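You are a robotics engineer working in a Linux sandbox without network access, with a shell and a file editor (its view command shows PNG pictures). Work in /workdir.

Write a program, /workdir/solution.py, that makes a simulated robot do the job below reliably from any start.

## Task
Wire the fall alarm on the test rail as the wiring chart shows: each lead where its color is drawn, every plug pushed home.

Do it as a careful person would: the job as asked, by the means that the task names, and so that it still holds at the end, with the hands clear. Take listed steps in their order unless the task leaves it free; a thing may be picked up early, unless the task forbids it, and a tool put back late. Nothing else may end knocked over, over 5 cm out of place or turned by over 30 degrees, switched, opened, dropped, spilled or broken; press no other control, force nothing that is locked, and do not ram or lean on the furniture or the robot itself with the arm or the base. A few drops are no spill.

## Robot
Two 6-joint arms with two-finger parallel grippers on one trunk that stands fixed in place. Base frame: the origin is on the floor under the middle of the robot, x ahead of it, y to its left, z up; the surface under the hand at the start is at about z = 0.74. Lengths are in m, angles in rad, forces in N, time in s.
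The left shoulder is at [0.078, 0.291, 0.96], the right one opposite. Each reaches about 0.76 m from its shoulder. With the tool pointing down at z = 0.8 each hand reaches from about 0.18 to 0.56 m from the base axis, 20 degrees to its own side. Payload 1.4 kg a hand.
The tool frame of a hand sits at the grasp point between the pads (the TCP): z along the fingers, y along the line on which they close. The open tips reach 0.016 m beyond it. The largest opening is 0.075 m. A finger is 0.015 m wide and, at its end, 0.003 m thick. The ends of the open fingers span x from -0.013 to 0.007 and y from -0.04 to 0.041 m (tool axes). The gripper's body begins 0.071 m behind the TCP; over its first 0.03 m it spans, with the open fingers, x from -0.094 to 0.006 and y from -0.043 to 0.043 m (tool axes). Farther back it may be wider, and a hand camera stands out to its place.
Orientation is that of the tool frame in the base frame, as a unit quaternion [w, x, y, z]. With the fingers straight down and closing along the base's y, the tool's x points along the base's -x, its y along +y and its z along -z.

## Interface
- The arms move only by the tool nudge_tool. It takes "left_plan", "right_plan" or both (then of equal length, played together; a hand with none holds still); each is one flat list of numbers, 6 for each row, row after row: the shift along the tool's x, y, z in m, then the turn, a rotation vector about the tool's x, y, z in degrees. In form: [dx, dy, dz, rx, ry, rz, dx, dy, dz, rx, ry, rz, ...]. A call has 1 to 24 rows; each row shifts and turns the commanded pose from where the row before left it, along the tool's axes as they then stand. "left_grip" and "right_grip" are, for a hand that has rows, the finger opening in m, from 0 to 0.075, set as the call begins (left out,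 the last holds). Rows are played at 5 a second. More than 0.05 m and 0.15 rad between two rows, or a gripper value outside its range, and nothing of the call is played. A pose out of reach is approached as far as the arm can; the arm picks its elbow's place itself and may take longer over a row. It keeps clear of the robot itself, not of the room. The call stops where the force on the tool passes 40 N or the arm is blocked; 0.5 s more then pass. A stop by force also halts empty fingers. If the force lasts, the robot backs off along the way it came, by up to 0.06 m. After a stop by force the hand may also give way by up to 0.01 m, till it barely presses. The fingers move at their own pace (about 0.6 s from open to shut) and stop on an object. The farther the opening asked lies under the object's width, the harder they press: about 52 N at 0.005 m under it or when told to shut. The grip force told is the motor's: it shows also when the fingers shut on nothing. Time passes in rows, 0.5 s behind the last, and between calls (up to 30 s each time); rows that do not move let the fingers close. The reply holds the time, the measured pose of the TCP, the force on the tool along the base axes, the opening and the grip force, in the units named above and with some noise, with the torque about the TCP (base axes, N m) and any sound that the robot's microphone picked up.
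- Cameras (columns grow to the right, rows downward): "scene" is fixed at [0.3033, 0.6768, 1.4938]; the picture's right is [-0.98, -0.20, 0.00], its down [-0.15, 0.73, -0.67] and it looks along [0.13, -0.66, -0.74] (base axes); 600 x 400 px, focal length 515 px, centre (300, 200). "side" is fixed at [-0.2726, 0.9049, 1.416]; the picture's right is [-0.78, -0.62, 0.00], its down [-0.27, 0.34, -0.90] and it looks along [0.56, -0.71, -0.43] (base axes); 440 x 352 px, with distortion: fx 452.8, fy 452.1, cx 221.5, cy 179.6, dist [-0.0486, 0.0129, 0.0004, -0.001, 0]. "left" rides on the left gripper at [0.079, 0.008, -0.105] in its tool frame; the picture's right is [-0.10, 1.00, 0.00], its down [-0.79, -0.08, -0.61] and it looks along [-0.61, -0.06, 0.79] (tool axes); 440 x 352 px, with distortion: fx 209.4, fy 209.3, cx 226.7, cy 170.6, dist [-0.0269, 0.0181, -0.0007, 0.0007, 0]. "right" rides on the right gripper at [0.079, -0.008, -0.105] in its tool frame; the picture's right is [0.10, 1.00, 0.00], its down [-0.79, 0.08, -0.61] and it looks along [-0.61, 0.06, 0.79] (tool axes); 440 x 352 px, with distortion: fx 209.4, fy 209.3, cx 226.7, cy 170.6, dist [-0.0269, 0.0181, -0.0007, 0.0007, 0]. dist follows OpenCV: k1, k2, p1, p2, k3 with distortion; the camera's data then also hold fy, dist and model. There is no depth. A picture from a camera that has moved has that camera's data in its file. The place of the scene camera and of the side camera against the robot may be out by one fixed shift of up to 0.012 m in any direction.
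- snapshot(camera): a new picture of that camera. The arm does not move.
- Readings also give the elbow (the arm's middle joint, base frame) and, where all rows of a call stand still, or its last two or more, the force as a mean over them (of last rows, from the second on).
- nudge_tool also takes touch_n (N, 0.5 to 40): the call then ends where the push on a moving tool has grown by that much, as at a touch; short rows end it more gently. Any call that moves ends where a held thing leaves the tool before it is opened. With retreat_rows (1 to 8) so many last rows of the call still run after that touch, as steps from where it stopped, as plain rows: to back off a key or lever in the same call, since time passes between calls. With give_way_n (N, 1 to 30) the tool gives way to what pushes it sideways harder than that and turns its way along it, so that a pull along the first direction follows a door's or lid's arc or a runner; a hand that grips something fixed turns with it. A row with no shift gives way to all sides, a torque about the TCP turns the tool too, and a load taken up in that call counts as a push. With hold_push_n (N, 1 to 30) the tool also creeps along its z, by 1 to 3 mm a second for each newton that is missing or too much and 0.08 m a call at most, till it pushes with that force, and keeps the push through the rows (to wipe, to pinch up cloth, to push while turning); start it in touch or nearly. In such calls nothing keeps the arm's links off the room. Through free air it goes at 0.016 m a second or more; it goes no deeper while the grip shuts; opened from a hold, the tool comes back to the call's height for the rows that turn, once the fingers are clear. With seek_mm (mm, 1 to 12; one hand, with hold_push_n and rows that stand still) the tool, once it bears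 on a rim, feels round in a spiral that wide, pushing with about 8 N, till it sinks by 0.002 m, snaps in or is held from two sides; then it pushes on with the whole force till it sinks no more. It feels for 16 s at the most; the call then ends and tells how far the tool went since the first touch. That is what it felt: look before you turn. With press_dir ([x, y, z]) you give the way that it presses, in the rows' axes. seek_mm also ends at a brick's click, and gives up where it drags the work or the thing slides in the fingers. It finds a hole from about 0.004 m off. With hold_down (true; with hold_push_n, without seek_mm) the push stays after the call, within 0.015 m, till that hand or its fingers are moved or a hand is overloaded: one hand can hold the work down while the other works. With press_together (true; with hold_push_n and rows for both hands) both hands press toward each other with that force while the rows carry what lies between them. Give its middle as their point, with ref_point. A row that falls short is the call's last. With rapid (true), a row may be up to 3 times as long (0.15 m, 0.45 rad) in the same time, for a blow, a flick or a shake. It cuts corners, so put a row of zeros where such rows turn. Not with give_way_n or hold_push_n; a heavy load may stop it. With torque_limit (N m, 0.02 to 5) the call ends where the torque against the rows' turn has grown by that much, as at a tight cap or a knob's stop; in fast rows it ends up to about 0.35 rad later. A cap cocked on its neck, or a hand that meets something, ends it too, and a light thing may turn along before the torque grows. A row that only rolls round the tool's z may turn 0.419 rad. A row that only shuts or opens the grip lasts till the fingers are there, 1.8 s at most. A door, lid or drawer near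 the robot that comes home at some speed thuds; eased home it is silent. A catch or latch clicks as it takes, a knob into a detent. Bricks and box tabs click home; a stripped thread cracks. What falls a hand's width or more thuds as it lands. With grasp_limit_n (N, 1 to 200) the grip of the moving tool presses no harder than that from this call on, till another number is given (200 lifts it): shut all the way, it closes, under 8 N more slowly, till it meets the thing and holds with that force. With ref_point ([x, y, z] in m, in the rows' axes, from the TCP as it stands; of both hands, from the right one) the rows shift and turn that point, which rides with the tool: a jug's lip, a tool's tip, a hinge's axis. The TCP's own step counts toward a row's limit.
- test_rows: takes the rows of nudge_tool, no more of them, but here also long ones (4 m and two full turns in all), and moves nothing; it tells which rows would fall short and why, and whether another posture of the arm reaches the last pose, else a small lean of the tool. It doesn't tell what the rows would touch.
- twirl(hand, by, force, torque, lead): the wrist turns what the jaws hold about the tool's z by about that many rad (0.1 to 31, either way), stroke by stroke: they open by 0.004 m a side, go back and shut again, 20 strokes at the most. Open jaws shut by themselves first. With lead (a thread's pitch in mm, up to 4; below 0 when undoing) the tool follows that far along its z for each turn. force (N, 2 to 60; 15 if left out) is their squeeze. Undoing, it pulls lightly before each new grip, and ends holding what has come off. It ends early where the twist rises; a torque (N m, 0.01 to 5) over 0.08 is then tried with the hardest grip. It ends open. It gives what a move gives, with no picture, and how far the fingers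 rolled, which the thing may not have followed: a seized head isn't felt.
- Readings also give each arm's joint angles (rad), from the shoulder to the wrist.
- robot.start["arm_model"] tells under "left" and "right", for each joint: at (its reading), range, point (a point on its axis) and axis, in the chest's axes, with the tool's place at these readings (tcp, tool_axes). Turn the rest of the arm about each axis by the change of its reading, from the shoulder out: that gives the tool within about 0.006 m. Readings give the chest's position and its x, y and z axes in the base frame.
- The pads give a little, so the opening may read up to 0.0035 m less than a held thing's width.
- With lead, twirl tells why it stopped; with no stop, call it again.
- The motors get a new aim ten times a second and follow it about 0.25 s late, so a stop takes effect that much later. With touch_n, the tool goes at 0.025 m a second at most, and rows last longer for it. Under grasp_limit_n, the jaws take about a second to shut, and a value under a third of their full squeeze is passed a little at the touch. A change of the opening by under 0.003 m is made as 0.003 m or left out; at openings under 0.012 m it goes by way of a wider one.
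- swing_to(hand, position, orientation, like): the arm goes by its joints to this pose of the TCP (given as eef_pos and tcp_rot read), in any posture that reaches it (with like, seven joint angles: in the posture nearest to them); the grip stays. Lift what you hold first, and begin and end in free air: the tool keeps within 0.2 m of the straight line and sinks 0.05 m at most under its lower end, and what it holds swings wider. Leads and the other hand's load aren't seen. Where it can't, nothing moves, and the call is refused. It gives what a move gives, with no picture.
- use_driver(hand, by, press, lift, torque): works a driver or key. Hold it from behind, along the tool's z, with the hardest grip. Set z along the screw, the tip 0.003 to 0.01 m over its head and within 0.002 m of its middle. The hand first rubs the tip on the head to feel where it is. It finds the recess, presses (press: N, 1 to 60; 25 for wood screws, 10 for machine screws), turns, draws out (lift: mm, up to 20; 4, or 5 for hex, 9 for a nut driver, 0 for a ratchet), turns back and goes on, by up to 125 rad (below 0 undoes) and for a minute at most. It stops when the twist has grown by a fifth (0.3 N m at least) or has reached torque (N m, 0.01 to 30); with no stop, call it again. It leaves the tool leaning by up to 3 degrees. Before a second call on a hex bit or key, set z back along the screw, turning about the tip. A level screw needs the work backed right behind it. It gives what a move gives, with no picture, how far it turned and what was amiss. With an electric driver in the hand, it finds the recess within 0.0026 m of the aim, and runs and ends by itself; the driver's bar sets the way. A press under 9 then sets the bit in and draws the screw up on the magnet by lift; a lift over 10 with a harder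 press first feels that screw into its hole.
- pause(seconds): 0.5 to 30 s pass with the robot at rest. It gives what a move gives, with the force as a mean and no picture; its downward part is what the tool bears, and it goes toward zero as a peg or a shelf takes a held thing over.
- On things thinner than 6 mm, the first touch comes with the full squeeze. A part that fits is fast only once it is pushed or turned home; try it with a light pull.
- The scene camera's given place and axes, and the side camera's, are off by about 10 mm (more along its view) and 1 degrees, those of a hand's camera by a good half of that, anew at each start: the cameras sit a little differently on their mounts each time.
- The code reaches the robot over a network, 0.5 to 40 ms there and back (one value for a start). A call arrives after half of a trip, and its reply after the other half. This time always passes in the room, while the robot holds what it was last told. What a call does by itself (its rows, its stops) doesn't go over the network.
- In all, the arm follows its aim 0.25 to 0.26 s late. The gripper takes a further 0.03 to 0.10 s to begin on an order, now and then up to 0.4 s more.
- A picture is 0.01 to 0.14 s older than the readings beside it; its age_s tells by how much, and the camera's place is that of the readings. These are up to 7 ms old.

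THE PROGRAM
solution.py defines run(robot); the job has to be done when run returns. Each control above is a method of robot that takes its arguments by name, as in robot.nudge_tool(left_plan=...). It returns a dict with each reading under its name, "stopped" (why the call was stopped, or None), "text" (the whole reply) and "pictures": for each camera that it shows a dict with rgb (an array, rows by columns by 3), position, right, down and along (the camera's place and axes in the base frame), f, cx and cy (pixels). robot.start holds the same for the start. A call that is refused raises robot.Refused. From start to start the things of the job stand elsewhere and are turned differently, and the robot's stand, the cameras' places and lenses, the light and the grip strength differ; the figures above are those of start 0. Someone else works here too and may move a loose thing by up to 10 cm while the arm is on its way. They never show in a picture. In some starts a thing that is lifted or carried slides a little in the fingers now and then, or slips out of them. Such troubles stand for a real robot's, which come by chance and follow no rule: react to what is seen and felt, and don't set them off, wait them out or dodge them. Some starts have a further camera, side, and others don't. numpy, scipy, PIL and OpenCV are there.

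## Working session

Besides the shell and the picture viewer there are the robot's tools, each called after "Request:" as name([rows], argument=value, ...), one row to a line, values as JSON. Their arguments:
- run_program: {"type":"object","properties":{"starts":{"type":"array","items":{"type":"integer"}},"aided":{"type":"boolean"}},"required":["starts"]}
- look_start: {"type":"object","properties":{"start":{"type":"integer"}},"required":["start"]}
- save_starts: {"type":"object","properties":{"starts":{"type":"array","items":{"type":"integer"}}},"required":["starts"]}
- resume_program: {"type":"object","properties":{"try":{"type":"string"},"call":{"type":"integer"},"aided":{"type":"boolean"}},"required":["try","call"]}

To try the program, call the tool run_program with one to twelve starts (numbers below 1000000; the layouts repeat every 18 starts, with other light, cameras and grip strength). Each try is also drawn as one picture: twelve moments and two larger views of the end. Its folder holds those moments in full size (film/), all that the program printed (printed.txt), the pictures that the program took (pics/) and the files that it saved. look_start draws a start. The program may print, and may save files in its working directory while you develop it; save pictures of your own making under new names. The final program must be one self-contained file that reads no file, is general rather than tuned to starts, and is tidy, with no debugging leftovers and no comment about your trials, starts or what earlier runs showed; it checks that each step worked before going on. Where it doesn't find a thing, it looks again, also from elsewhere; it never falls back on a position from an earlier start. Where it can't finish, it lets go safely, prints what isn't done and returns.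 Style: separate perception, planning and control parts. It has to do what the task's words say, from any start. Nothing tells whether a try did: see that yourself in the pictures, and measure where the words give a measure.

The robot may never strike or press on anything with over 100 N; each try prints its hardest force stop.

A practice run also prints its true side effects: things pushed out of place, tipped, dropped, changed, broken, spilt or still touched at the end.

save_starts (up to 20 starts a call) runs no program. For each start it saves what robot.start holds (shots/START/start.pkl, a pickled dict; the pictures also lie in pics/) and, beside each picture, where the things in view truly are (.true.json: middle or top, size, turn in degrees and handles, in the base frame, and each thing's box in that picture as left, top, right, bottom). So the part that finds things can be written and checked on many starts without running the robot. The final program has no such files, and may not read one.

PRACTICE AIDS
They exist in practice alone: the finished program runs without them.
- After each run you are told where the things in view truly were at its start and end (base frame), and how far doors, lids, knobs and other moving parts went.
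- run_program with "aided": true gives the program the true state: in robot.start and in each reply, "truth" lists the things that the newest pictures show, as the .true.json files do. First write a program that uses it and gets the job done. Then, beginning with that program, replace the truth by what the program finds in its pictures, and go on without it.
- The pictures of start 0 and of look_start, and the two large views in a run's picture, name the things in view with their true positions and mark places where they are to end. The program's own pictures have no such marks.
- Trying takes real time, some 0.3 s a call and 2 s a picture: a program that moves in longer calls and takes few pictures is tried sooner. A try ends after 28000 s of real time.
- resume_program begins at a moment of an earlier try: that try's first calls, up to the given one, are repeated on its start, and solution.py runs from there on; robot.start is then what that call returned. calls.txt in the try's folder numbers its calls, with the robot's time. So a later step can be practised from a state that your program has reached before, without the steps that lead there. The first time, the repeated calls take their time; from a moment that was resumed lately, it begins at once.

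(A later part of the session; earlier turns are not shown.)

```bash
cd /workdir; cat src/p2_perception.py
```

```text
# ======================================================================================
# Perception
# ======================================================================================

class View:
    """One picture of a hand camera. Its pose is the best estimate of where that camera truly was."""

    def __init__(self, hand, picture, joints, opening):
        self.hand, self.joints, self.opening = hand, joints, opening
        self.rgb = np.asarray(picture["rgb"], np.float32)
        self.grey = np.ascontiguousarray(self.rgb[..., 1])
        self.read_pose = pose(squared_up([picture[k] for k in ("right", "down", "along")]), picture["position"])
        self.focal = np.array([picture["f"], picture.get("fy", picture["f"])], float)
        self.centre = np.array([picture["cx"], picture["cy"]], float) - 0.5
        self.bend = np.array(picture.get("dist", np.zeros(5)), float)
        self.size = np.array(self.grey.shape[::-1])
        self.pose = self.read_pose
        self.tool = None
        self.marks = {}
        self.covers = {}

    def project(self, points, camera=None):
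        """Pixels of points; those beside or behind the camera land far outside the picture."""
        camera = self.pose if camera is None else camera
        local = (np.asarray(points) - camera[:3, 3]) @ camera[:3, :3]
        x, y = np.moveaxis(local[..., :2] / np.maximum(local[..., 2:], 1e-3), -1, 0)
        square = np.minimum(x * x + y * y, 2.5)
        k1, k2, p1, p2, k3 = self.bend
        gain = 1 + square * (k1 + square * (k2 + square * k3))
        skew = 2 * np.clip(x * y, -2, 2)
        bent = np.stack([x * gain + p1 * skew + p2 * (square + 2 * np.minimum(x * x, 2.5)),
                         y * gain + p2 * skew + p1 * (square + 2 * np.minimum(y * y, 2.5))], -1)
        return bent * self.focal + self.centre

    def inside(self, pixels, border=1):
        return ((pixels >= border) & (pixels <= self.size - 1 - border)).all(-1)

    def sample(self, image, points, camera=None):
        """The image's values at a 2-d grid of points, and which of these are in the picture."""
        pixels = self.project(points, camera).astype(np.float32)
        return cv2.remap(image, pixels[..., 0], pixels[..., 1], cv2.INTER_LINEAR), self.inside(pixels)

    def shadow(self, parts, frame, grow=0):
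        """Mask of the pixels that convex solids, given in a frame, cover."""
        mask = np.zeros(self.grey.shape, np.uint8)
        for part in parts:
            outline = cv2.convexHull(np.round(self.project(place(frame, part)) * 8).astype(np.int32))
            cv2.fillConvexPoly(mask, outline, 1, shift=3)
        return (cv2.dilate(mask, disc(grow)) if grow else mask) > 0

    def gripper_mask(self, grow=2):
        return (self.shadow(finger_parts(self.opening), self.tool, grow)
                | self.shadow(palm_parts(self.opening), self.tool, 5))

    def coverage(self, parts, frame, pixels, blur, camera=None):
        """How much of each pixel convex solids cover, with soft edges."""
        outside = np.min([outline_distance(self.project(place(frame, part), camera), pixels)
                          for part in parts], axis=0)
        return 0.5 - 0.5 * np.tanh(outside / blur)

    def balanced(self):
        """The picture with the table's grey as 1 in all three colours."""
        if "balanced" not in self.covers:
            pixels = self.rgb[::3, ::3].reshape(-1, 3)
            light = pixels.mean(1)
            plain = pixels[(np.ptp(pixels, axis=1) < 0.3 * light) & (light > 0.6 * np.percentile(light, 90))]
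            top = self.rgb[:self.size[1] // 2:3, ::3].reshape(-1, 3)
            tint = np.median(top / np.maximum(top.mean(1, keepdims=True), 1), axis=0)
            self.covers["balanced"] = self.rgb / (tint * np.median(plain.mean(1))).astype(np.float32)
        return self.covers["balanced"]

    def cover(self, colour):
        """How much of each pixel a lead of this colour covers (0 to 1)."""
        if colour not in self.covers:
            self.covers[colour] = dark_cover(self.balanced()) if colour == "black" \
                else colour_cover(self.balanced(), HUES[colour])
        return self.covers[colour]


def disc(radius):
    return cv2.getStructuringElement(cv2.MORPH_ELLIPSE, (2 * radius + 1,) * 2)


def outline_distance(points, pixels):
    """Signed distance of pixels from the convex outline of points; below zero inside."""
    outline = points[cv2.convexHull(points.astype(np.float32), returnPoints=False)[:, 0]]
    edges = np.roll(outline, -1, 0) - outline
    normals = edges[:, ::-1] * [1, -1] / np.maximum(np.hypot(*edges.T), 1e-9)[:, None]
    return (pixels @ normals.T - (outline * normals).sum(1)).max(1)


def colour_cover(image, hue):
    hue = np.array(hue, np.float32) - np.mean(hue, dtype=np.float32)
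    hue /= np.linalg.norm(hue)
    light = image.mean(2)
    chroma = image - light[..., None]
    strength = chroma @ hue
    match = strength / np.maximum(np.linalg.norm(chroma, axis=2), 1e-3)
    core = (match > 0.93) & (strength > 0.09) & (strength > 0.36 * light)
    full = cv2.dilate(strength * core, disc(2))
    cover = np.clip(strength / np.maximum(full, 1e-3), 0, 1) * (full > 0) * (match > 0.6)
    solid = cv2.morphologyEx((core | (cover > 0.5)).astype(np.uint8), cv2.MORPH_CLOSE, disc(1))
    return np.maximum(cover, cv2.erode(solid, disc(1))).astype(np.float32)


def dark_cover(image):
    light = image.max(2)
    core = (light < 0.45) & (np.ptp(image, axis=2) < 0.09)
    darkest = cv2.erode(np.where(core, light, 9).astype(np.float32), disc(2))
    ground = np.maximum(cv2.dilate(light, disc(3)), 0.6)
    cover = np.clip((ground - light) / np.maximum(ground - darkest, 0.1), 0, 1) * (darkest < 9)
    cover *= np.ptp(image, axis=2) < 0.14
    solid = cv2.morphologyEx((core | (cover > 0.5)).astype(np.uint8), cv2.MORPH_CLOSE, disc(1))
    return np.maximum(cover, cv2.erode(solid, disc(1))).astype(np.float32)


def pixels_of(mask):
    return np.argwhere(mask)[:, ::-1].astype(float)


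# ---- the rail ------------------------------------------------------------------------

def front_grid(ys, zs):
    y, z = np.meshgrid(ys, zs)
    return np.stack([np.zeros_like(y), y, z], -1)


def rail_pattern(ys, zs):
    """What the units' fronts look like: above zero on the marks, below zero between them."""
    _, y, z = np.moveaxis(front_grid(ys, zs), -1, 0)
    pattern, front = np.zeros(y.shape, np.float32), np.zeros(y.shape, bool)
    for middle, width, top in UNITS:
        front |= (abs(y - middle) < width / 2 - 0.005) & (z < top - 0.004)
    for index, (mark_y, mark_z, half_width, half_height) in enumerate(MARKS):
        weight = 3 if index < len(SOCKET_Y) else 1 if half_height < 0.006 else 0.5
        pattern[(abs(y - mark_y) < half_width) & (abs(z - mark_z) < half_height)] = weight
    return cv2.GaussianBlur((pattern - pattern[front].mean()) * front, (0, 0), 0.7)


def search_rail(view, camera, reach, depths, rolls, yaws):
    """The camera pose in the rail frame, near a guess, from which the fronts look most as they should."""
    cell = 0.002
    ys, zs = np.arange(0.41, -0.46, -cell), np.arange(0.085, -0.02, -cell)
    pattern = rail_pattern(ys, zs)
    across, up = (np.array(reach) / cell).astype(int)
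    grid = front_grid(ys[0] + cell * (across - np.arange(len(ys) + 2 * across)),
                      zs[0] + cell * (up - np.arange(len(zs) + 2 * up)))
    grey = cv2.GaussianBlur(view.grey, (0, 0), 0.6)
    pivot = shift(*place(camera, [0, 0, 0.13]))
    found = []
    for depth, roll, yaw in itertools.product(depths, rolls, yaws):
        guess = shift(depth, 0, 0) @ pivot @ spin(x=roll, z=yaw) @ inverse(pivot) @ camera
        image, seen = view.sample(grey, grid, guess)
        ground = cv2.morphologyEx(image, cv2.MORPH_CLOSE, np.ones((7, 7), np.uint8))
        dark = np.clip(1 - image / np.maximum(ground, 1), 0, 0.45) * (seen & (ground > 70))
        _, score, _, (column, row) = cv2.minMaxLoc(cv2.matchTemplate(dark, pattern, cv2.TM_CCORR))
        found.append((score, shift(0, (column - across) * cell, (row - up) * cell) @ guess))
    return max(found, key=lambda entry: entry[0])[1]


def measure_mark(view, camera, index, hidden):
    """Pixel of the middle of a mark near where it is expected, or None where it is not in plain sight."""
    y, z, half_width, half_height = MARKS[index]
    cell, socket = 0.0005, index < len(SOCKET_Y)
    margin = (0.004, 0.004) if socket else (0.0035, 0.0018 if half_height < 0.006 else 0.0025)
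    ys, zs = (np.arange(-n, n + 1) * cell for n in np.round(np.add((half_width, half_height), margin) / cell))
    middle = np.array([y, z])
    for _ in range(5):
        grid = front_grid(middle[0] + ys, middle[1] + zs)
        image, seen = view.sample(view.grey, grid, camera)
        rim = np.r_[image[0], image[-1], image[:, 0], image[:, -1]]
        ground = max(np.percentile(rim, 70), 1)
        dark = np.clip(0.9 - image / ground, 0, None)
        if not seen.all() or dark.sum() < 5:
            return None
        middle = middle + np.array([dark.sum(0) @ ys, dark.sum(1) @ zs]) / dark.sum()
    ink = dark.sum() * cell ** 2 / (4 * half_width * half_height)
    plain = np.percentile(rim, 2) > 0.75 * ground and not view.sample(hidden, grid, camera)[0].any()
    if plain and (0.2 if socket else 0.08) < ink < 0.7 and np.abs(middle - (y, z)).max() < 0.005:
        return view.project([0, *middle], camera)
    return None


def measure_marks(view, camera, hidden):
    hidden = hidden.astype(np.uint8)
    points = np.c_[np.zeros(len(MARKS)), MARKS[:, :2]]
    sight = points - camera[:3, 3]
    ranges = np.linalg.norm(sight, axis=1)
    clear = view.inside(view.project(points, camera), 3) & (sight[:, 0] > 0.4 * ranges) & (ranges < 0.6)
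    pixels = {index: measure_mark(view, camera, index, hidden) for index in np.flatnonzero(clear)}
    return {index: pixel for index, pixel in pixels.items() if pixel is not None}


def mark_errors(view, camera, marks):
    """How far the measured marks lie from where that camera would see them, in standard deviations."""
    indices = np.array(list(marks))
    socket = indices < len(SOCKET_Y)
    points = np.c_[np.where(socket, 0, PRINT_DEPTH), MARKS[indices, :2]]
    spread = np.where(socket[:, None], [0.12, 0.12], [0.6, 0.18])
    return ((view.project(points, camera) - np.array(list(marks.values()))) / spread).ravel()


class Calibration:
    """Where the rail stands and how the true hands differ from their readings.

    The state holds the rail's place and heading and, for each arm, the joints' offsets, their sag under
    the arm's weight, the camera's turn on its mount, the shift of the arm's foot, and a small rest that
    fades as the arm moves.
    """

    OFFSETS, SAG, MOUNT, FOOT, REST = slice(4, 10), slice(10, 16), slice(16, 19), slice(19, 22), slice(22, 28)
    ARM_MEAN = np.r_[np.radians([0, -0.5, 0.4, 0, 0, 0, 0, 0.07, -0.06, 0.55, 0.6, 0.6, 0, -0.3, 0]), np.zeros(9)]
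    REST_SPREAD = np.r_[[0.0007] * 3, np.radians([0.25] * 3)]
    ARM_SPREAD = np.r_[np.radians([0.5, 0.35, 0.5, 2.6, 1.6, 2.3, 0.01, 0.02, 0.02, 0.1, 0.15, 0.15, 0.3, 0.4, 0.3]),
                       0.003, 0.0025, 0.0025, REST_SPREAD]
    WRIST_LEVER = 0.244     # the readings put the fingertips nearly right, however far the wrist's pitch is off

    def __init__(self, start, chains):
        self.chains = chains
        self.state = np.r_[0.5, 0, TABLE_Z + SOCKET_HEIGHT, 0, self.ARM_MEAN, self.ARM_MEAN]
        root = np.diag(np.r_[0.1, 0.1, 0.0005, 0.07, self.ARM_SPREAD, self.ARM_SPREAD])
        self.read_mount, self.mount, self.last_joints = {}, {}, {}
        for hand in HANDS:
            share = self.share(hand)
            root[share[self.FOOT][0]] += self.WRIST_LEVER * root[share[self.OFFSETS][3]]
            view = View(hand, start["pictures"][hand], chains[hand].zero, WIDE_OPEN)
            tool = pose(quaternion_turn(start[f"{hand}_tcp_rot"]), start[f"{hand}_eef_pos"])
            self.mount[hand] = self.read_mount[hand] = inverse(tool) @ view.read_pose
            self.last_joints[hand] = chains[hand].zero
        self.covariance = root @ root.T

    def share(self, hand):
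        """Indices of the state that bear on this hand: the rail's, then the arm's."""
        count = len(self.ARM_SPREAD)
        return np.r_[0:4, 4 + count * HANDS.index(hand) + np.arange(count)]

    def rail(self, values=None):
        values = self.state if values is None else values
        return pose(turn([0, 0, values[3]]), values[:3])

    def joint_errors(self, hand, joints, values):
        return values[self.OFFSETS] + values[self.SAG] * self.chains[hand].weight_torques(joints)

    def true_joints(self, hand, joints):
        return joints + self.joint_errors(hand, joints, self.state[self.share(hand)])

    def tool(self, hand, joints, values=None):
        """True pose of the tool at these joint readings."""
        values = self.state[self.share(hand)] if values is None else values
        reached = self.chains[hand].forward(joints + self.joint_errors(hand, joints, values))
        return shift(*values[self.FOOT]) @ reached @ step(values[self.REST])

    def camera_in_tool(self, hand, values=None):
        values = self.state[self.share(hand)] if values is None else values
        return shift(*FINGER_TIP) @ pose(turn(values[self.MOUNT])) @ shift(*-FINGER_TIP) @ self.mount[hand]

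    def joints_for(self, hand, tool, near, margin=0.0):
        """Joint readings at which the tool truly has this pose, and whether the arm reaches it."""
        values, chain = self.state[self.share(hand)], self.chains[hand]
        goal = shift(*-values[self.FOOT]) @ tool @ inverse(step(values[self.REST]))
        joints, reached = chain.solve(goal, near + self.joint_errors(hand, near, values))
        joints = joints - self.joint_errors(hand, joints - values[self.OFFSETS], values)
        inside = np.clip(joints, chain.low + margin, chain.high - margin)
        return inside, reached and np.array_equal(inside, joints)

    def find_mount(self, views):
        """Set where the camera sits on its hand from the outline of the open fingers in some pictures."""
        view, hand = views[0], views[0].hand
        grey = np.sort([v.grey for v in views], axis=0)[-2]
        darkest, lightest = cv2.erode(grey, disc(3)), cv2.dilate(grey, disc(3))
        level = 1.7 * np.median(grey[-40:, view.size[0] // 3:-view.size[0] // 3])
        cover = np.where(lightest - darkest > 45, (lightest - grey) / np.maximum(lightest - darkest, 1), grey < level)
        view.tool = np.eye(4)
        view.pose = self.read_mount[hand]
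        parts, x = finger_parts(view.opening), np.zeros(3)
        tips = view.shadow([corners([-0.012, -0.06, -0.022], [0.012, 0.06, 0.028])], view.tool, 8)
        for blur, stride in ((6, 5), (2.5, 3), (0.9, 1)):
            pixels = pixels_of(tips)[::stride]
            seen = cv2.GaussianBlur(cover.astype(np.float32), (0, 0), max(0.8 * blur - 0.7, 0.01))[tips][::stride]
            x, _ = fit(lambda x: (view.coverage(parts, view.tool, pixels, blur, shift(*x) @ view.pose) - seen) / 0.2,
                       x, np.zeros(3), np.eye(3) * 0.006 ** 2)
        self.mount[hand] = shift(*x) @ self.read_mount[hand]

    def fade(self, hand, joints):
        kept = 0.8 * np.exp(-np.linalg.norm(joints - self.last_joints[hand]) / 0.4)
        rest = self.share(hand)[self.REST]
        self.state[rest] *= kept
        self.covariance[rest] *= kept
        self.covariance[:, rest] *= kept
        self.covariance[rest, rest] += (1 - kept ** 2) * self.REST_SPREAD ** 2
        self.last_joints[hand] = joints

    def settle(self, view):
        """Give the view the pose that follows from its joint readings."""
        view.tool = self.tool(view.hand, view.joints)
        view.pose = view.tool @ self.camera_in_tool(view.hand)

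    def locate(self, view, blockers=(), search=None):
        """Give the view its true pose and learn from the marks in it. Blockers: (parts, frame) of what hides marks."""
        hand, joints, share = view.hand, view.joints, self.share(view.hand)
        self.fade(hand, joints)
        mean, covariance = self.state[share], self.covariance[np.ix_(share, share)]

        def camera(values):
            return inverse(self.rail(values)) @ self.tool(hand, joints, values) @ self.camera_in_tool(hand, values)

        self.settle(view)
        hidden = view.gripper_mask(1)
        for parts, frame in blockers:
            hidden |= view.shadow(parts, frame, 1)
        guess, values, view.marks = camera(mean), mean, {}
        if search:
            guess = search_rail(view, guess, **search)
            values, _ = fit(lambda v: difference(guess, camera(v)) / 0.002, mean, mean, covariance, outlier=99)
        for _ in range(3):
            marks = measure_marks(view, guess, hidden)
            if len(marks) < 3:
                return False
            values, narrowed = fit(lambda v: mark_errors(view, camera(v), marks), values, mean, covariance, 4)
            before, guess = guess, camera(values)
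            if np.abs(mark_errors(view, guess, marks) - mark_errors(view, before, marks)).max() < 4:
                break
        if np.percentile(np.abs(mark_errors(view, guess, marks)), 75) > 2.5 or (search and len(marks) < 8):
            return False
        gain = self.covariance[:, share] @ np.linalg.inv(covariance)
        self.state = self.state + gain @ (values - mean)
        self.covariance = self.covariance - gain @ (covariance - narrowed) @ gain.T
        view.marks = marks
        self.settle(view)
        return True


# ---- the plugs -----------------------------------------------------------------------

@dataclass(eq=False)
class Plug:
    colour: str
    pose: np.ndarray
    misfit: float = 0.0     # share of the outline's area that the picture contradicts
    range: float = 0.0      # distance from the camera that saw it; a grazing view counts as a far one


def viewing_range(view, frame):
    sight = view.pose[:3, 3] - frame[:3, 3]
    return sight @ sight / max(sight[2], 0.01)


def fit_plug(view, colour, guess, spread, hidden, blurs=(2.0, 0.9)):
    """Move a plug's outline onto the picture; spread tells how far each of its six freedoms may go."""
    parts, cover, free = plug_parts(), view.cover(colour), np.flatnonzero(spread)
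    x = np.zeros(len(free))

    def frame(x):
        six = np.zeros(6)
        six[free] = x
        return guess @ step(six)

    for blur in blurs:
        near = view.shadow(parts, frame(x), int(2 * blur) + 1) & ~hidden
        if near.sum() < 20:
            return Plug(colour, guess, 9.0)
        pixels = pixels_of(near)
        seen = cv2.GaussianBlur(cover, (0, 0), max(0.8 * blur - 0.7, 0.01))[near]
        x, _ = fit(lambda x: (view.coverage(parts, frame(x), pixels, blur) - seen) / 0.3,
                   x, np.zeros(len(free)), np.diag(np.asarray(spread)[free] ** 2), 5)
    drawn = view.coverage(parts, frame(x), pixels, blur)
    misfit = ((drawn - seen) ** 2).sum() / max(drawn.sum(), 1)
    return Plug(colour, frame(x), misfit, viewing_range(view, frame(x)))


LYING_Z = TABLE_Z + BODY_WIDTH / 2
TABLE_X, TABLE_Y = np.arange(0.17, 0.58, 0.001), np.arange(-0.56, 0.56, 0.001)


def table_grid(height):
    x, y = np.meshgrid(TABLE_X, TABLE_Y, indexing="ij")
    return np.stack([x, y, np.full_like(x, height)], -1)


def find_lying_plugs(view, colour, rail, hidden):
    """The plugs of this colour that the view shows on the table in front of the rail."""
    grid = table_grid(LYING_Z)[::2, ::2]
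    cover, seen = view.sample(view.cover(colour) * ~hidden, grid)
    solid = (cover > 0.5) & seen & (place(inverse(rail), grid)[..., 0] < -0.002)
    depth = cv2.distanceTransform(solid.astype(np.uint8), cv2.DIST_L2, 5) * 0.002
    depth = cv2.GaussianBlur(depth, (0, 0), 1.5)
    plugs = []
    for _ in range(5):
        cell = np.unravel_index(depth.argmax(), depth.shape)
        if depth[cell] < 0.004:
            break
        plug = fit_lying_plug(view, colour, grid[cell], hidden)
        depth[np.linalg.norm(grid - grid[cell], axis=-1) < 0.012] = 0
        if plug.misfit < 0.2 and stands_out(view, plug, hidden) and all(distance(p.pose, plug.pose) > 0.012 for p in plugs):
            plugs.append(plug)
            covered = view.shadow(plug_parts(), plug.pose, 1).astype(np.uint8)
            depth[view.sample(covered, grid)[0] > 0] = 0
    return plugs


def stands_out(view, plug, hidden):
    """Whether a plug has light table around it, unlike a chance patch of something large and dark."""
    inner, outer = (view.shadow(plug_parts(), plug.pose, grow) for grow in (2, 7))
    around = outer & ~inner & ~hidden
    return around.sum() > 20 and np.percentile(view.balanced()[around].max(1), 25) > 0.5


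def fit_lying_plug(view, colour, position, hidden):
    """The best plug near a place on the table, whichever way it points."""
    flat = [0.01, 0.01, 0, 0, 0, 0.5]
    guesses = [shift(*position) @ spin(z=angle) for angle in range(0, 180, 20)]
    near = view.shadow([corners([-0.02, -0.02, -0.008], [0.02, 0.02, 0.008])], guesses[0]) & ~hidden
    pixels, seen = pixels_of(near), view.cover(colour)[near]
    if len(pixels) < 20:
        return Plug(colour, guesses[0], 9.0)
    guesses.sort(key=lambda g: ((view.coverage(plug_parts()[:1], g, pixels, 1.5) - seen) ** 2).sum())
    best = min((fit_plug(view, colour, guess, flat, hidden) for guess in guesses[:2]), key=lambda p: p.misfit)
    other = fit_plug(view, colour, best.pose @ spin(z=180), flat, hidden, blurs=(0.9,))
    return max((best, other), key=lambda plug: tail_evidence(view, plug, hidden) - 5 * plug.misfit)


def tail_evidence(view, plug, hidden):
    """How much more of the lead's colour shows behind a plug than before it (-1 to 1)."""
    along = BODY_LENGTH / 2 + np.arange(0.004, 0.0161, 0.002)
    shares = []
    for side in (-1, 1):
        points = place(plug.pose, np.c_[side * along, 0 * along, 0 * along])[None]
        cover, seen = view.sample(view.cover(plug.colour), points)
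        seen &= view.sample(hidden.astype(np.uint8), points)[0] == 0
        shares.append(np.where(seen, cover, 0.5).mean())
    return shares[0] - shares[1]


def outline_samples(view, frame):
    """Points along the outline of a plug's body (plug frame) and the outward direction of each in the picture."""
    body = plug_parts()[0]
    pixels = view.project(place(frame, body))
    hull = cv2.convexHull(pixels.astype(np.float32), returnPoints=False)[:, 0]
    starts, edges = body[hull], np.roll(body[hull], -1, 0) - body[hull]
    runs = np.roll(pixels[hull], -1, 0) - pixels[hull]
    lengths = np.maximum(np.hypot(*runs.T), 1e-9)
    ends = np.cumsum(lengths)
    along = np.arange(0, ends[-1], 1.0)
    index = np.searchsorted(ends, along, "right")
    share = 1 - (ends[index] - along) / lengths[index]
    return starts[index] + edges[index] * share[:, None], (runs[:, ::-1] * [1, -1] / lengths[:, None])[index]


def find_edges(view, frame, hidden, reach):
    """Along a plug's outline: its points, their outward directions, the nearest edges, and how many points show."""
    points, normals = outline_samples(view, frame)
    offsets = np.arange(-reach - 1, reach + 1.01, 0.125)
    lines = (view.project(place(frame, points))[:, None] + normals[:, None] * offsets[:, None]).astype(np.float32)
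    profiles = cv2.remap(view.balanced().min(2), lines[..., 0], lines[..., 1], cv2.INTER_CUBIC)
    covered = cv2.remap(hidden.astype(np.uint8), lines[..., 0], lines[..., 1], cv2.INTER_NEAREST) > 0
    covered |= ~view.inside(lines)
    rises = (profiles[:, 16:] - profiles[:, :-16]) * ~(covered[:, 16:] | covered[:, :-16])
    best = (rises * np.exp(-0.3 * (offsets[8:-8] / reach) ** 2)).argmax(1)
    rows, middle = np.arange(len(points)), len(offsets) // 2
    shown = ~covered[:, middle - 8:middle + 9].any(1)
    found = shown & (rises[rows, best] > 0.1) & (best > 0) & (best < rises.shape[1] - 1)
    return points[found], normals[found], lines[rows, best + 8][found], shown.sum()


def fit_edges(views, plug, spread, reaches=(5, 2.5, 1.5)):
    """Move a near plug's outline onto the edges in the pictures; unlike colours, these show in shade and gloss."""
    free = np.flatnonzero(spread)
    masks, x = [view.gripper_mask(0) for view in views], np.zeros(len(free))

    def frame(x):
        six = np.zeros(6)
        six[free] = x
        return plug.pose @ step(six)

    for reach in reaches:
        outlines = [find_edges(view, frame(x), hidden, reach) for view, hidden in zip(views, masks)]
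        if len(outlines[-1][0]) < 8:
            return Plug(plug.colour, plug.pose, 9.0)

        def errors(x):
            return np.concatenate([((view.project(place(frame(x), points)) - edges) * normals).sum(1)
                                   for view, (points, normals, edges, _) in zip(views, outlines)])

        x, _ = fit(lambda x: errors(x) / 0.5, x, np.zeros(len(free)), np.diag(np.asarray(spread)[free] ** 2),
                   outlier=0.5 * reach)
    misfit = 1 - (np.abs(errors(x)) < 0.8).sum() / sum(outline[3] for outline in outlines)
    return Plug(plug.colour, frame(x), misfit, viewing_range(views[-1], frame(x)))
```

```bash
cd /workdir; cat src/p3_chart.py; cat dev/devmain.py; cat dev/replay.py; cat dev/resume.py; cat dev/mkexp.sh; ls runs
```

```text
# ---- the chart -----------------------------------------------------------------------

def read_chart(view, rail):
    """The colours that the chart draws at the ten sockets, from left to right, or None.

    Below the drawn units a level line crosses one stroke for each socket, at known spacings.
    """
    cell, colours = 0.001, list(PIN_LENGTH)
    grid = front_grid(np.arange(0.5, -0.5, -cell), np.arange(0.25, -0.05, -2 * cell)) + rail[:3, 3] + [0.24, 0, 0]
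    image, seen = view.sample(view.rgb, grid)
    seen &= view.sample(view.gripper_mask(3).astype(np.uint8), grid)[0] == 0
    image = cv2.GaussianBlur(image, (0, 0), sigmaX=1.0, sigmaY=1.5)
    paper = cv2.morphologyEx(image, cv2.MORPH_CLOSE, np.ones((1, 17), np.uint8))
    ink = cv2.blur(1 - image / np.maximum(paper, 1), (5, 1))
    strength = np.linalg.norm(ink, axis=2)
    inks = np.array([1 - np.minimum(np.divide(HUES.get(colour, (0, 0, 0)), 225), 1) for colour in colours])
    label = (ink @ (inks / np.linalg.norm(inks, axis=1, keepdims=True)).T).argmax(2)
    stroke = seen & (strength > 0.15) & (strength >= cv2.dilate(strength, np.ones((1, 15), np.uint8)))
    label = cv2.dilate(np.where(stroke, label + 1, 0).astype(np.uint8), np.ones((1, 9), np.uint8))
    weights = np.r_[0, 11 ** np.arange(len(colours))].astype(np.int32)
    tally, votes = weights[label], Counter()
    for span, swivel in itertools.product(range(280, 460, 3), np.arange(-4, 5)):
        columns = np.round(CHART_SPACING * (1 + 0.03 * swivel * (1 - CHART_SPACING)) * span).astype(int)
        rows = np.round(8 - 3.5 * swivel * (CHART_SPACING - 0.5)).astype(int)
        total = sum(tally[row:row - 17, column:column - span - 1] for row, column in zip(rows, columns))
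        for top, first in np.argwhere(total == 2 * weights.sum()):
            votes[tuple(colours[index - 1] for index in label[top + rows, first + columns])] += 1
    if not votes:
        return None
    order, count = votes.most_common(1)[0]
    return order if count >= 20 and count > 0.8 * sum(votes.values()) else None


# ---- what is known of the bench ------------------------------------------------------

FARTHEST_VIEW = 0.9


class Bench:
    """Which plugs lie where on the table, and which sit in their sockets."""

    def __init__(self, calibration):
        self.calibration = calibration
        self.lying = []
        self.seated = {}        # socket: colour

    def socket(self, index):
        """Pose of a socket's mouth."""
        return self.calibration.rail() @ shift(0, SOCKET_Y[index], 0)

    def home(self, index):
        """Pose of a plug that is pushed home."""
        return self.socket(index) @ shift(-BODY_LENGTH / 2, 0, 0)

    def blockers(self):
        return [(plug_parts(), self.home(index)) for index in self.seated]

    def loose(self, colour):
        """How many plugs of this colour are not in a socket."""
        return 2 - list(self.seated.values()).count(colour)

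    def hidden(self, view):
        mask = view.gripper_mask(2)
        for parts, frame in self.blockers():
            if place(inverse(view.pose), frame[:3, 3])[2] > 0.03:
                mask |= view.shadow(parts, frame, 3)
        return mask

    def note(self, view):
        """Take in the plugs that a view shows on the table, and forget those that are gone."""
        hidden = self.hidden(view)
        for colour in filter(self.loose, PIN_LENGTH):
            known = [plug for plug in self.lying if plug.colour == colour and not is_gone(view, plug, hidden)]
            found = [plug for plug in find_lying_plugs(view, colour, self.calibration.rail(), hidden)
                     if plug.range < FARTHEST_VIEW and not any(is_better_known(other, plug) for other in known)]
            kept = []
            for plug in sorted(found, key=doubt) + known:
                if all(distance(plug.pose, other.pose) > 0.015 for other in kept):
                    kept.append(plug)
            self.lying = [plug for plug in self.lying if plug.colour != colour] + kept[:self.loose(colour) + 1]

    def nearest(self, plug, reach):
        """The known plug that this one has most likely become, or None."""
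        same = [other for other in self.lying if other.colour == plug.colour and distance(other.pose, plug.pose) < reach]
        return min(same, key=lambda other: distance(other.pose, plug.pose), default=None)

    def forget(self, plug):
        self.lying = [other for other in self.lying
                      if other.colour != plug.colour or distance(other.pose, plug.pose) > 0.015]


def doubt(plug):
    return plug.misfit + 0.3 * plug.range


def is_better_known(known, seen):
    """Whether a new sight of a plug is a poorer one that tells nothing new."""
    return doubt(known) + 0.06 < doubt(seen) and distance(known.pose, seen.pose) < 0.025 * seen.range


def is_gone(view, plug, hidden):
    """Whether the view shows the place of a plug, but not the plug."""
    if viewing_range(view, plug.pose) > FARTHEST_VIEW or not view.inside(view.project(plug.pose[:3, 3]), 10):
        return False
    outline = view.shadow(plug_parts()[:1], plug.pose)
    return hidden[outline].mean() < 0.3 and view.cover(plug.colour)[outline & ~hidden].mean() < 0.3


# ---- a plug in the fingers -----------------------------------------------------------

def between_pads(plug):
    """A plug's pose in the tool frame once the pads have squared it up."""
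    along, across = plug[:3, 0] * [1, 0, 1], [0, np.sign(plug[1, 1]), 0]
    along /= np.linalg.norm(along)
    return pose(np.c_[along, across, np.cross(along, across)], plug[:3, 3] * [1, 0, 1])


def outline_support(view, colour, frame, shifts, hidden):
    """How much of a plug's outline the picture bears out, in pixels, for each of some shifts of the plug."""
    points, normals = outline_samples(view, frame)
    pixels = view.project(place(frame, points + shifts[:, None]))

    def beside(image, offset):
        across = (pixels + offset * normals).astype(np.float32)
        return cv2.remap(image, across[..., 0], across[..., 1], cv2.INTER_LINEAR)

    light, cover = view.balanced().min(2), view.cover(colour)
    edge = np.clip((beside(light, 0.8) - beside(light, -0.8)) / 0.2, 0, 1)
    filled = np.where(normals[:, 1] < 0.3, beside(cover, -1.5) - 0.5, 0) - beside(cover, 1.5)
    return ((edge + filled) * (1 - beside(hidden.astype(np.float32), 0.8))).sum(1)


def measure_held(view, held):
    """The held plug in the tool frame. It has most likely stayed as it was, but may have slid or tipped."""
    frame, hidden = view.tool @ between_pads(held.pose), view.gripper_mask(0)
    along, up = np.meshgrid(np.arange(-6, 6.1, 2), np.arange(-9, 9.1, 0.4))
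    shifts = np.c_[along.ravel(), 0 * up.ravel(), up.ravel()] / 1000
    slides = np.linalg.norm(shifts * [600, 0, 900], axis=1)
    found = []
    for pitch in np.arange(-24, 24.1, 1.0):
        support = outline_support(view, held.colour, frame @ spin(y=pitch), shifts, hidden)
        support -= np.minimum(slides ** 2, 6 + slides) + min(pitch ** 2, 10 + abs(pitch) / 3)
        found.append((support.max(), frame @ spin(y=pitch) @ shift(*shifts[support.argmax()])))
    guess = Plug(held.colour, max(found, key=lambda entry: entry[0])[1])
    best = fit_edges([view], guess, [0.0015, 0.0005, 0.001, 0.02, 0.012, 0.01], reaches=(1.5, 1.2))
    return Plug(held.colour, inverse(view.tool) @ best.pose, best.misfit)


def measure_seated(view, colour, home, hidden):
    """How far a plug stands out from its home; infinite where it is not there, None where the view does not tell."""
    body = view.shadow(plug_parts()[:1], home)
    if not view.inside(view.project(home[:3, 3]), 20) or hidden[body].mean() > 0.4:
        return None
    gaps = np.arange(-0.003, PIN_LENGTH[colour], 0.0005)
    shifts = np.array([[-gap, side, 0] for gap in gaps for side in (-0.001, 0, 0.001)])
    gap = -shifts[outline_support(view, colour, home, shifts, hidden).argmax(), 0]
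    body = view.shadow(plug_parts()[:1], home @ shift(-gap, 0, 0))
    log("   seated? gap %.1f fill %.2f range %.2f" % (gap * 1e3, view.cover(colour)[body & ~hidden].mean(), viewing_range(view, home)))  #DBG
    return gap if view.cover(colour)[body & ~hidden].mean() > 0.3 else np.inf


def tip_of(plug):
    return plug.pose @ shift(BODY_LENGTH / 2 + PIN_LENGTH[plug.colour], 0, 0)


# ---- dev only ----
import sys as _sys, traceback as _tb, pickle as _pk
_sys.path.insert(0,'/workdir/dev')
_run=run
def run(robot):
    from rec import Rec
    np.set_printoptions(suppress=True,linewidth=220,precision=1)
    f=open('log.txt','w'); robot=Rec(robot)
    def _log(*a): print('%d'%(len(robot.log)-1),*a,file=f,flush=True)
    globals()['log']=_log
    try: _run(robot)
    except Exception: _tb.print_exc()
    robot.save()
"""replay a logged run through its own solution.py; gives the fits made (kept in runs/X/fits.pkl)"""
import sys,pickle,types,numpy as np
sys.path.insert(0,'/workdir/dev')
def replay(run):
    L=pickle.load(open(f'/workdir/runs/{run}/log.pkl','rb'))
    src=open(f'/workdir/runs/{run}/solution.py').read().split('# ---- dev only')[0]
    m=types.ModuleType('old'); sys.modules['old']=m; exec(src,m.__dict__)
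    class R:
        start=L[0][2]; Refused=RuntimeError; i=0
        def __getattr__(s,name):
            def f(**kw):
                R.i+=1; assert L[R.i][0]==name,(R.i,name); return L[R.i][2]
            return f
    rec=[]
    def snap(v): return dict(hand=v.hand,i=v.index,joints=v.joints,opening=v.opening,pose=v.pose.copy(),tool=v.tool.copy(),marks=len(v.marks))
    pic=m.Arm.picture
    def picture(s): v=pic(s); v.index=R.i; return v
    m.Arm.picture=picture
    def hook(name,f):
        old=getattr(m.Job,name)
        def g(s,*a,**k): return f(old,s,*a,**k)
        setattr(m.Job,name,g)
    ctx={}
    def join(old,s,plug,socket,*a): ctx.update(join=R.i,socket=socket,colour=plug.colour,job=s); return old(s,plug,socket,*a)
    hook('join',join)
    def look(old,s,arm,held=None,*a,**k):
        v=old(s,arm,held,*a,**k)
        rec.append(dict(kind='look',view=snap(v),held=None if held is None else held.pose.copy(),rail=s.calibration.rail(),seated=dict(s.bench.seated),lying=[(p.colour,p.pose.copy()) for p in s.bench.lying],**{k:v for k,v in ctx.items() if k!='job'})); return v
    hook('look',look)
    if hasattr(m,'fit_edges'):
        fe=m.fit_edges
        def fit_edges(views,plug,*a,**k):
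            p=fe(views,plug,*a,**k); rec[-1].setdefault('fits',[]).append((plug.pose.copy(),p.pose.copy(),p.misfit,[snap(v) for v in views])); return p
        m.fit_edges=fit_edges
    try: m.run(R())
    except (IndexError,AssertionError) as e: print('replay ended',R.i,repr(e))
    pickle.dump(rec,open(f'/workdir/runs/{run}/fits.pkl','wb'))
def load(run):
    import sol
    L=pickle.load(open(f'/workdir/runs/{run}/log.pkl','rb')); rec=pickle.load(open(f'/workdir/runs/{run}/fits.pkl','rb'))
    def view(s):
        v=sol.View(s['hand'],L[s['i']][2]['pictures'][s['hand']],s['joints'],s['opening']); v.pose=s['pose']; v.tool=s['tool']; v.index=s['i']; return v
    return rec,view
def crop(v,frames,centre=None,size=(110,100),z=3,text='',colour=None):
    import sol,cv2
    c=v.project(frames[0][:3,3]) if centre is None else centre
    o=np.round(c-np.array(size)/2).astype(int); M=np.array([[z,0,-o[0]*z+(z-1)/2],[0,z,-o[1]*z+(z-1)/2]],float)
    im=cv2.warpAffine(np.clip(v.rgb,0,255).astype(np.uint8),M,(size[0]*z,size[1]*z),flags=cv2.INTER_CUBIC)
    for F,col in zip(frames,((255,0,255),(0,255,255),(255,255,255))):
        for part in sol.plug_parts()[:1]+([sol.pin_part(colour)] if colour else []):
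            px=v.project(sol.place(F,part))@M[:,:2].T+M[:,2]
            cv2.polylines(im,[cv2.convexHull(np.round(px*8).astype(np.int32))],True,col,1,cv2.LINE_AA,3)
    im=np.ascontiguousarray(im[::-1,::-1]); cv2.putText(im,text,(2,12),0,0.45,(255,255,255),1); return im
def sheet(ims,cols=4,out='/workdir/v/m.png'):
    import cv2
    ims=ims+[np.zeros_like(ims[0])]*(-len(ims)%cols)
    cv2.imwrite(out,np.vstack([np.hstack(ims[i:i+cols]) for i in range(0,len(ims),cols)])[...,::-1])
if __name__=='__main__':
    for r in sys.argv[1:]: replay(r)
"""dev only: python3 dev/resume.py RUN CALL..: caches the program's state after these calls; restore() rebuilds a Job from it"""
import sys,pickle,types,copy,numpy as np
def plain(p): return None if p is None else dict(vars(p))
def capture(run,calls):
    L=pickle.load(open(f'/workdir/runs/{run}/log.pkl','rb'))
    src=open(f'/workdir/runs/{run}/solution.py').read().split('# ---- dev only')[0]
    m=types.ModuleType('old'); sys.modules['old']=m; exec(src,m.__dict__); jobs=[]
    init=m.Job.__init__
    def hook(s,r): init(s,r); jobs.append(s)
    m.Job.__init__=hook
    class Stop(BaseException): pass
    class R:
        start=L[0][2]; Refused=RuntimeError; i=0; done=False
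        def __getattr__(s,name):
            def f(**kw):
                if R.done: raise Stop
                if R.i in calls:
                    j=jobs[0]; c=j.calibration
                    st=dict(start=L[0][2],cal={k:getattr(c,k) for k in ('state','covariance','mount','read_mount','last_joints')},
                        lying=[plain(p) for p in j.bench.lying],seated=j.bench.seated,wiring=j.wiring,parked=j.parked,
                        arms={h:dict(held=plain(w.held),side=w.arm.side,commanded=w.arm.commanded) for h,w in j.workers.items()})
                    pickle.dump(st,open(f'/workdir/runs/{run}/state{R.i}.pkl','wb'))
                    if R.i==max(calls): R.done=True; raise Stop
                R.i+=1; assert L[R.i][0]==name,(R.i,name); return L[R.i][2]
            return f
    try: m.run(R())
    except Stop: pass
def restore(g,robot,run,call):
    st=pickle.load(open(f'/workdir/runs/{run}/state{call}.pkl','rb')); now=robot.start; robot.start=st['start']
    job=g['Job'](robot); robot.start=now; vars(job.calibration).update(st['cal'])
    def plug(d): return d and g['Plug'](**{k:v for k,v in d.items() if k in g['Plug'].__dataclass_fields__})
    job.bench.lying=[plug(d) for d in st['lying']]; job.bench.seated=st['seated']; job.wiring=st['wiring']; job.parked=st['parked']
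    for h,w in job.workers.items():
        a=st['arms'][h]; w.held=plug(a['held']); w.arm.read(now); w.arm.side=a['side']; w.arm.commanded=a['commanded']
    return job
if __name__=='__main__': capture(sys.argv[1],[int(a) for a in sys.argv[2:]])
#!/bin/bash
# mkexp.sh FILE: solution.py = sol + FILE (which redefines run) + dev logging
cd /workdir; cat src/p*.py > dev/sol.py; (cat dev/sol.py; echo; echo "import sys; sys.path.insert(0,'/workdir/dev'); from resume import restore"; cat $1; cat dev/devmain.py) > solution.py; python3 -m py_compile solution.py
002_start0
003_start0
003_start14
003_start3
004_start0
005_start0
006_start0
007_start0
008_start0
008_start1
008_start2
008_start3
008_start4
008_start5
008_start6
008_start7
008_start8
009_start0
010_start0
010_start1
010_start2
011_start0
012_start0
013_start0
```

```bash
cd /workdir; grep -n -E "JOIN|FAILURE|left [0-9]|STOP|heard|lay down|closed" runs/010_start2/log.txt | cut -d: -f2- | head -100
```

```text
13    look left 7 [-0.   1.  -0.3  0.1  0.1 -0.1]
24 JOIN green 3 [-13.1 210.7 -32. ] -115 ('left', 0, 17, 0) t=43
27    look left 0 [ 0.  -0.1  0.4 -0.1 -0.  -0. ]
29    look left 0 [ 0. -0.  0. -0. -0. -0.]
31    look left 0 [ 0. -0.  0. -0. -0. -0.]
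33    closed 0.0143 [ 0.7  0.  15.4]
35    look left 0 [ 0. -0.  0. -0. -0. -0.]
35   lay down at [-140.  210.  -32.] 0.0
38    look left 6 [-2.3 -1.2 -0.8  0.1 -0.2  0.3]
43    look left 4 [-0.1  0.8 -0.2 -0.3 -0.1 -0.5]
43 JOIN green 1 [-63.  231.9 -32. ] -116 ('left', 0, 0, 0) t=83
46    look left 0 [ 0.8 -0.1  0.5  0.1  0.2  0.2]
46 FAILURE the plug is no longer where it was
46 JOIN red 6 [-44.7 -67.3 -32. ] -101 ('left', 20, 12, 0) t=90
48    look left 0 [ 0. -0.  0.  0.  0.  0.]
50    look left 0 [ 0. -0.  0.  0.  0.  0.]
52    look left 0 [ 0. -0.  0.  0.  0.  0.]
54    closed 0.0143 [ 4.  -0.  18.2]
56    look left 0 [ 0. -0.  0.  0.  0.  0.]
56   lay down at [-85.  30. -32.] 0.0
58    look left 13 [ 0.7 -0.6 -0.3  0.  -0.   0.3]
63    look left 10 [-0.3  1.2  0.  -0.1 -0.  -0.3]
63 JOIN green 1 [-81.1 235.3 -32. ] -62 ('left', 40, 0, 0) t=118
65    look left 6 [-1.5 -0.6 -1.5 -0.4 -0.3  0.7]
67    look left 4 [ 0.4  1.1 -1.  -0.1 -0.1 -0. ]
69    look left 3 [-0.2  0.5  0.3  0.  -0.2 -0.2]
70    closed 0.0143 [-2.1 -0.  16. ]
72    look left 6 [ 1.2 -0.8  0.1  0.   0.2  0.1]
74    look left 13 [-0.7 -0.4  0.2  0.4 -0.4 -0.2]
77    look left 12 [-0.6  0.4 -0.6 -0.1 -0.2 -0.1]
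80    look left 11 [-0.1 -0.3 -0.1  0.  -0.1  0. ]
86    heard snap
88    look left 8 [-0.2 -1.5 -0.5  0.2  0.2  0.1]
91    look left 9 [ 0.6  0.7 -0.1 -0.  -0.  -0.1]
91   left 1 snapped -0.0005
91 JOIN red 6 [-92.7 -56.2 -32. ] -92 ('left', 40, 0, 0) t=166
93    look left 0 [ 0.8  0.5  0.7 -0.3  0.2  0.1]
93 FAILURE the plug is no longer where it was
93 JOIN black 7 [ -92.6 -229.1  -32. ] 95 ('right', 40, 0, 0) t=172
96 FAILURE the plug is no longer where it was
96 JOIN black 7 [ -92.3 -235.   -32. ] -80 ('right', 40, 0, 0) t=182
99 FAILURE the plug is no longer where it was
99 JOIN black 7 [ -95.2 -225.6  -32. ] 92 ('right', 40, 0, 0) t=193
107    closed 0.0140 [ 1.4 -0.  13.9]
124    heard snap
129   left 7 snapped -0.0005
129 JOIN black 9 [ -69.7 -141.2  -32. ] -7 ('right', 40, 0, 0) t=249
137    closed 0.0140 [ 8.8 -0.  11.2]
152    heard snap
157   left 9 snapped -0.0015
157 JOIN red 8 [-66.8 -31.9 -31.9] -46 ('right', 40, 0, 0) t=293
165    closed 0.0143 [ 2.5 -0.  16.6]
182    heard snap
187   left 8 snapped -0.0005
187 JOIN red 6 [-93.5 -57.1 -31.9] -92 ('left', 40, 0, 0) t=342
190    look left 0 [ 0.  0.  0. -0.  0.  0.]
190 FAILURE the plug is no longer where it was
190 JOIN red 6 [-102.1  -96.5  -31.9] -17 ('right', 40, 0, 0) t=351
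198    closed 0.0140 [ 0.4  0.  13.8]
215    heard snap
220   left 6 snapped 0.0005
220 JOIN green 3 [-123.3  197.5  -31.9] -74 ('left', 40, 0, 0) t=402
223    look left 6 [ 0.5  1.4 -0.5 -0.3  0.2 -0. ]
223 FAILURE the plug is no longer where it was
223 JOIN blue 2 [-169.6  100.2  -31.9] -102 ('left', 40, 0, 0) t=411
225    look left 0 [-0.4 -0.8  0.4  0.2 -0.1  0.1]
227    look left 0 [-0.1 -0.1  0.1  0.  -0.   0. ]
229    look left 0 [-0.  -0.1  0.   0.  -0.   0. ]
230    closed 0.0140 [ 0.3 -0.  15.7]
232    look left 0 [-0.  -0.1  0.   0.  -0.   0. ]
234    look left 11 [ 0.2  0.8  0.1 -0.1 -0.   0.2]
237    look left 6 [ 0.1 -1.3 -1.3  0.1 -0.2 -0. ]
240    look left 6 [ 0.4  0.  -0.3 -0.1 -0.  -0.1]
245    heard snap
247    look left 5 [-0.6  0.3  0.4 -0.2  0.  -0.3]
250    look left 6 [0.2 0.9 0.2 0.  0.  0. ]
250   left 2 snapped 0.0
250 JOIN yellow 5 [-174.3  -95.3  -31.9] 96 ('right', 40, 0, 0) t=456
254 FAILURE the plug is no longer where it was
254 JOIN yellow 5 [-118.5 -139.1  -31.9] 78 ('right', 40, 0, 0) t=466
256 FAILURE the plug is no longer where it was
256 JOIN yellow 5 [-117.2 -141.4  -31.9] -103 ('left', 40, 0, 0) t=469
260    look left 0 [-0.1 -0.5  0.4  0.2  0.1  0.2]
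262    look left 0 [-0. -0.  0.  0.  0.  0.]
264    look left 0 [-0. -0.  0.  0.  0.  0.]
266    closed 0.0143 [ 3.4 -0.  15.6]
268    look left 0 [-0. -0.  0.  0.  0.  0.]
270    look left 10 [ 0.8  1.2  1.8 -0.4  0.3  0.3]
273    look left 6 [-0.3 -0.9 -1.2  0.4 -0.2  0.1]
276    look left 5 [ 0.1 -0.2 -0.2  0.1 -0.  -0. ]
285    STOP left stopped in row 9 (left hand): the arm was blocked; the commanded pose  [-2.9 -0.3  1.8]
287    look left 0 [-0.2  0.1 -0.  -0.   0.  -0.2]
290    look left 5 [ 0.4  1.1  0.1 -0.1  0.1  0.2]
290   left 5 NOT SNAPPED inf
290 JOIN yellow 4 [-41.4 -77.  -31.9] -132 ('left', 0, 17, 0) t=537
293    look left 0 [-0.4 -0.9  0.   0.  -0.  -0.3]
293 FAILURE the plug is no longer where it was
293 JOIN yellow 4 [-53.4 -80.  -31.9] -118 ('left', 0, 12, 0) t=544
295    look left 0 [-0. -0.  0.  0. -0. -0.]
297    look left 0 [-0. -0.  0.  0. -0. -0.]
```

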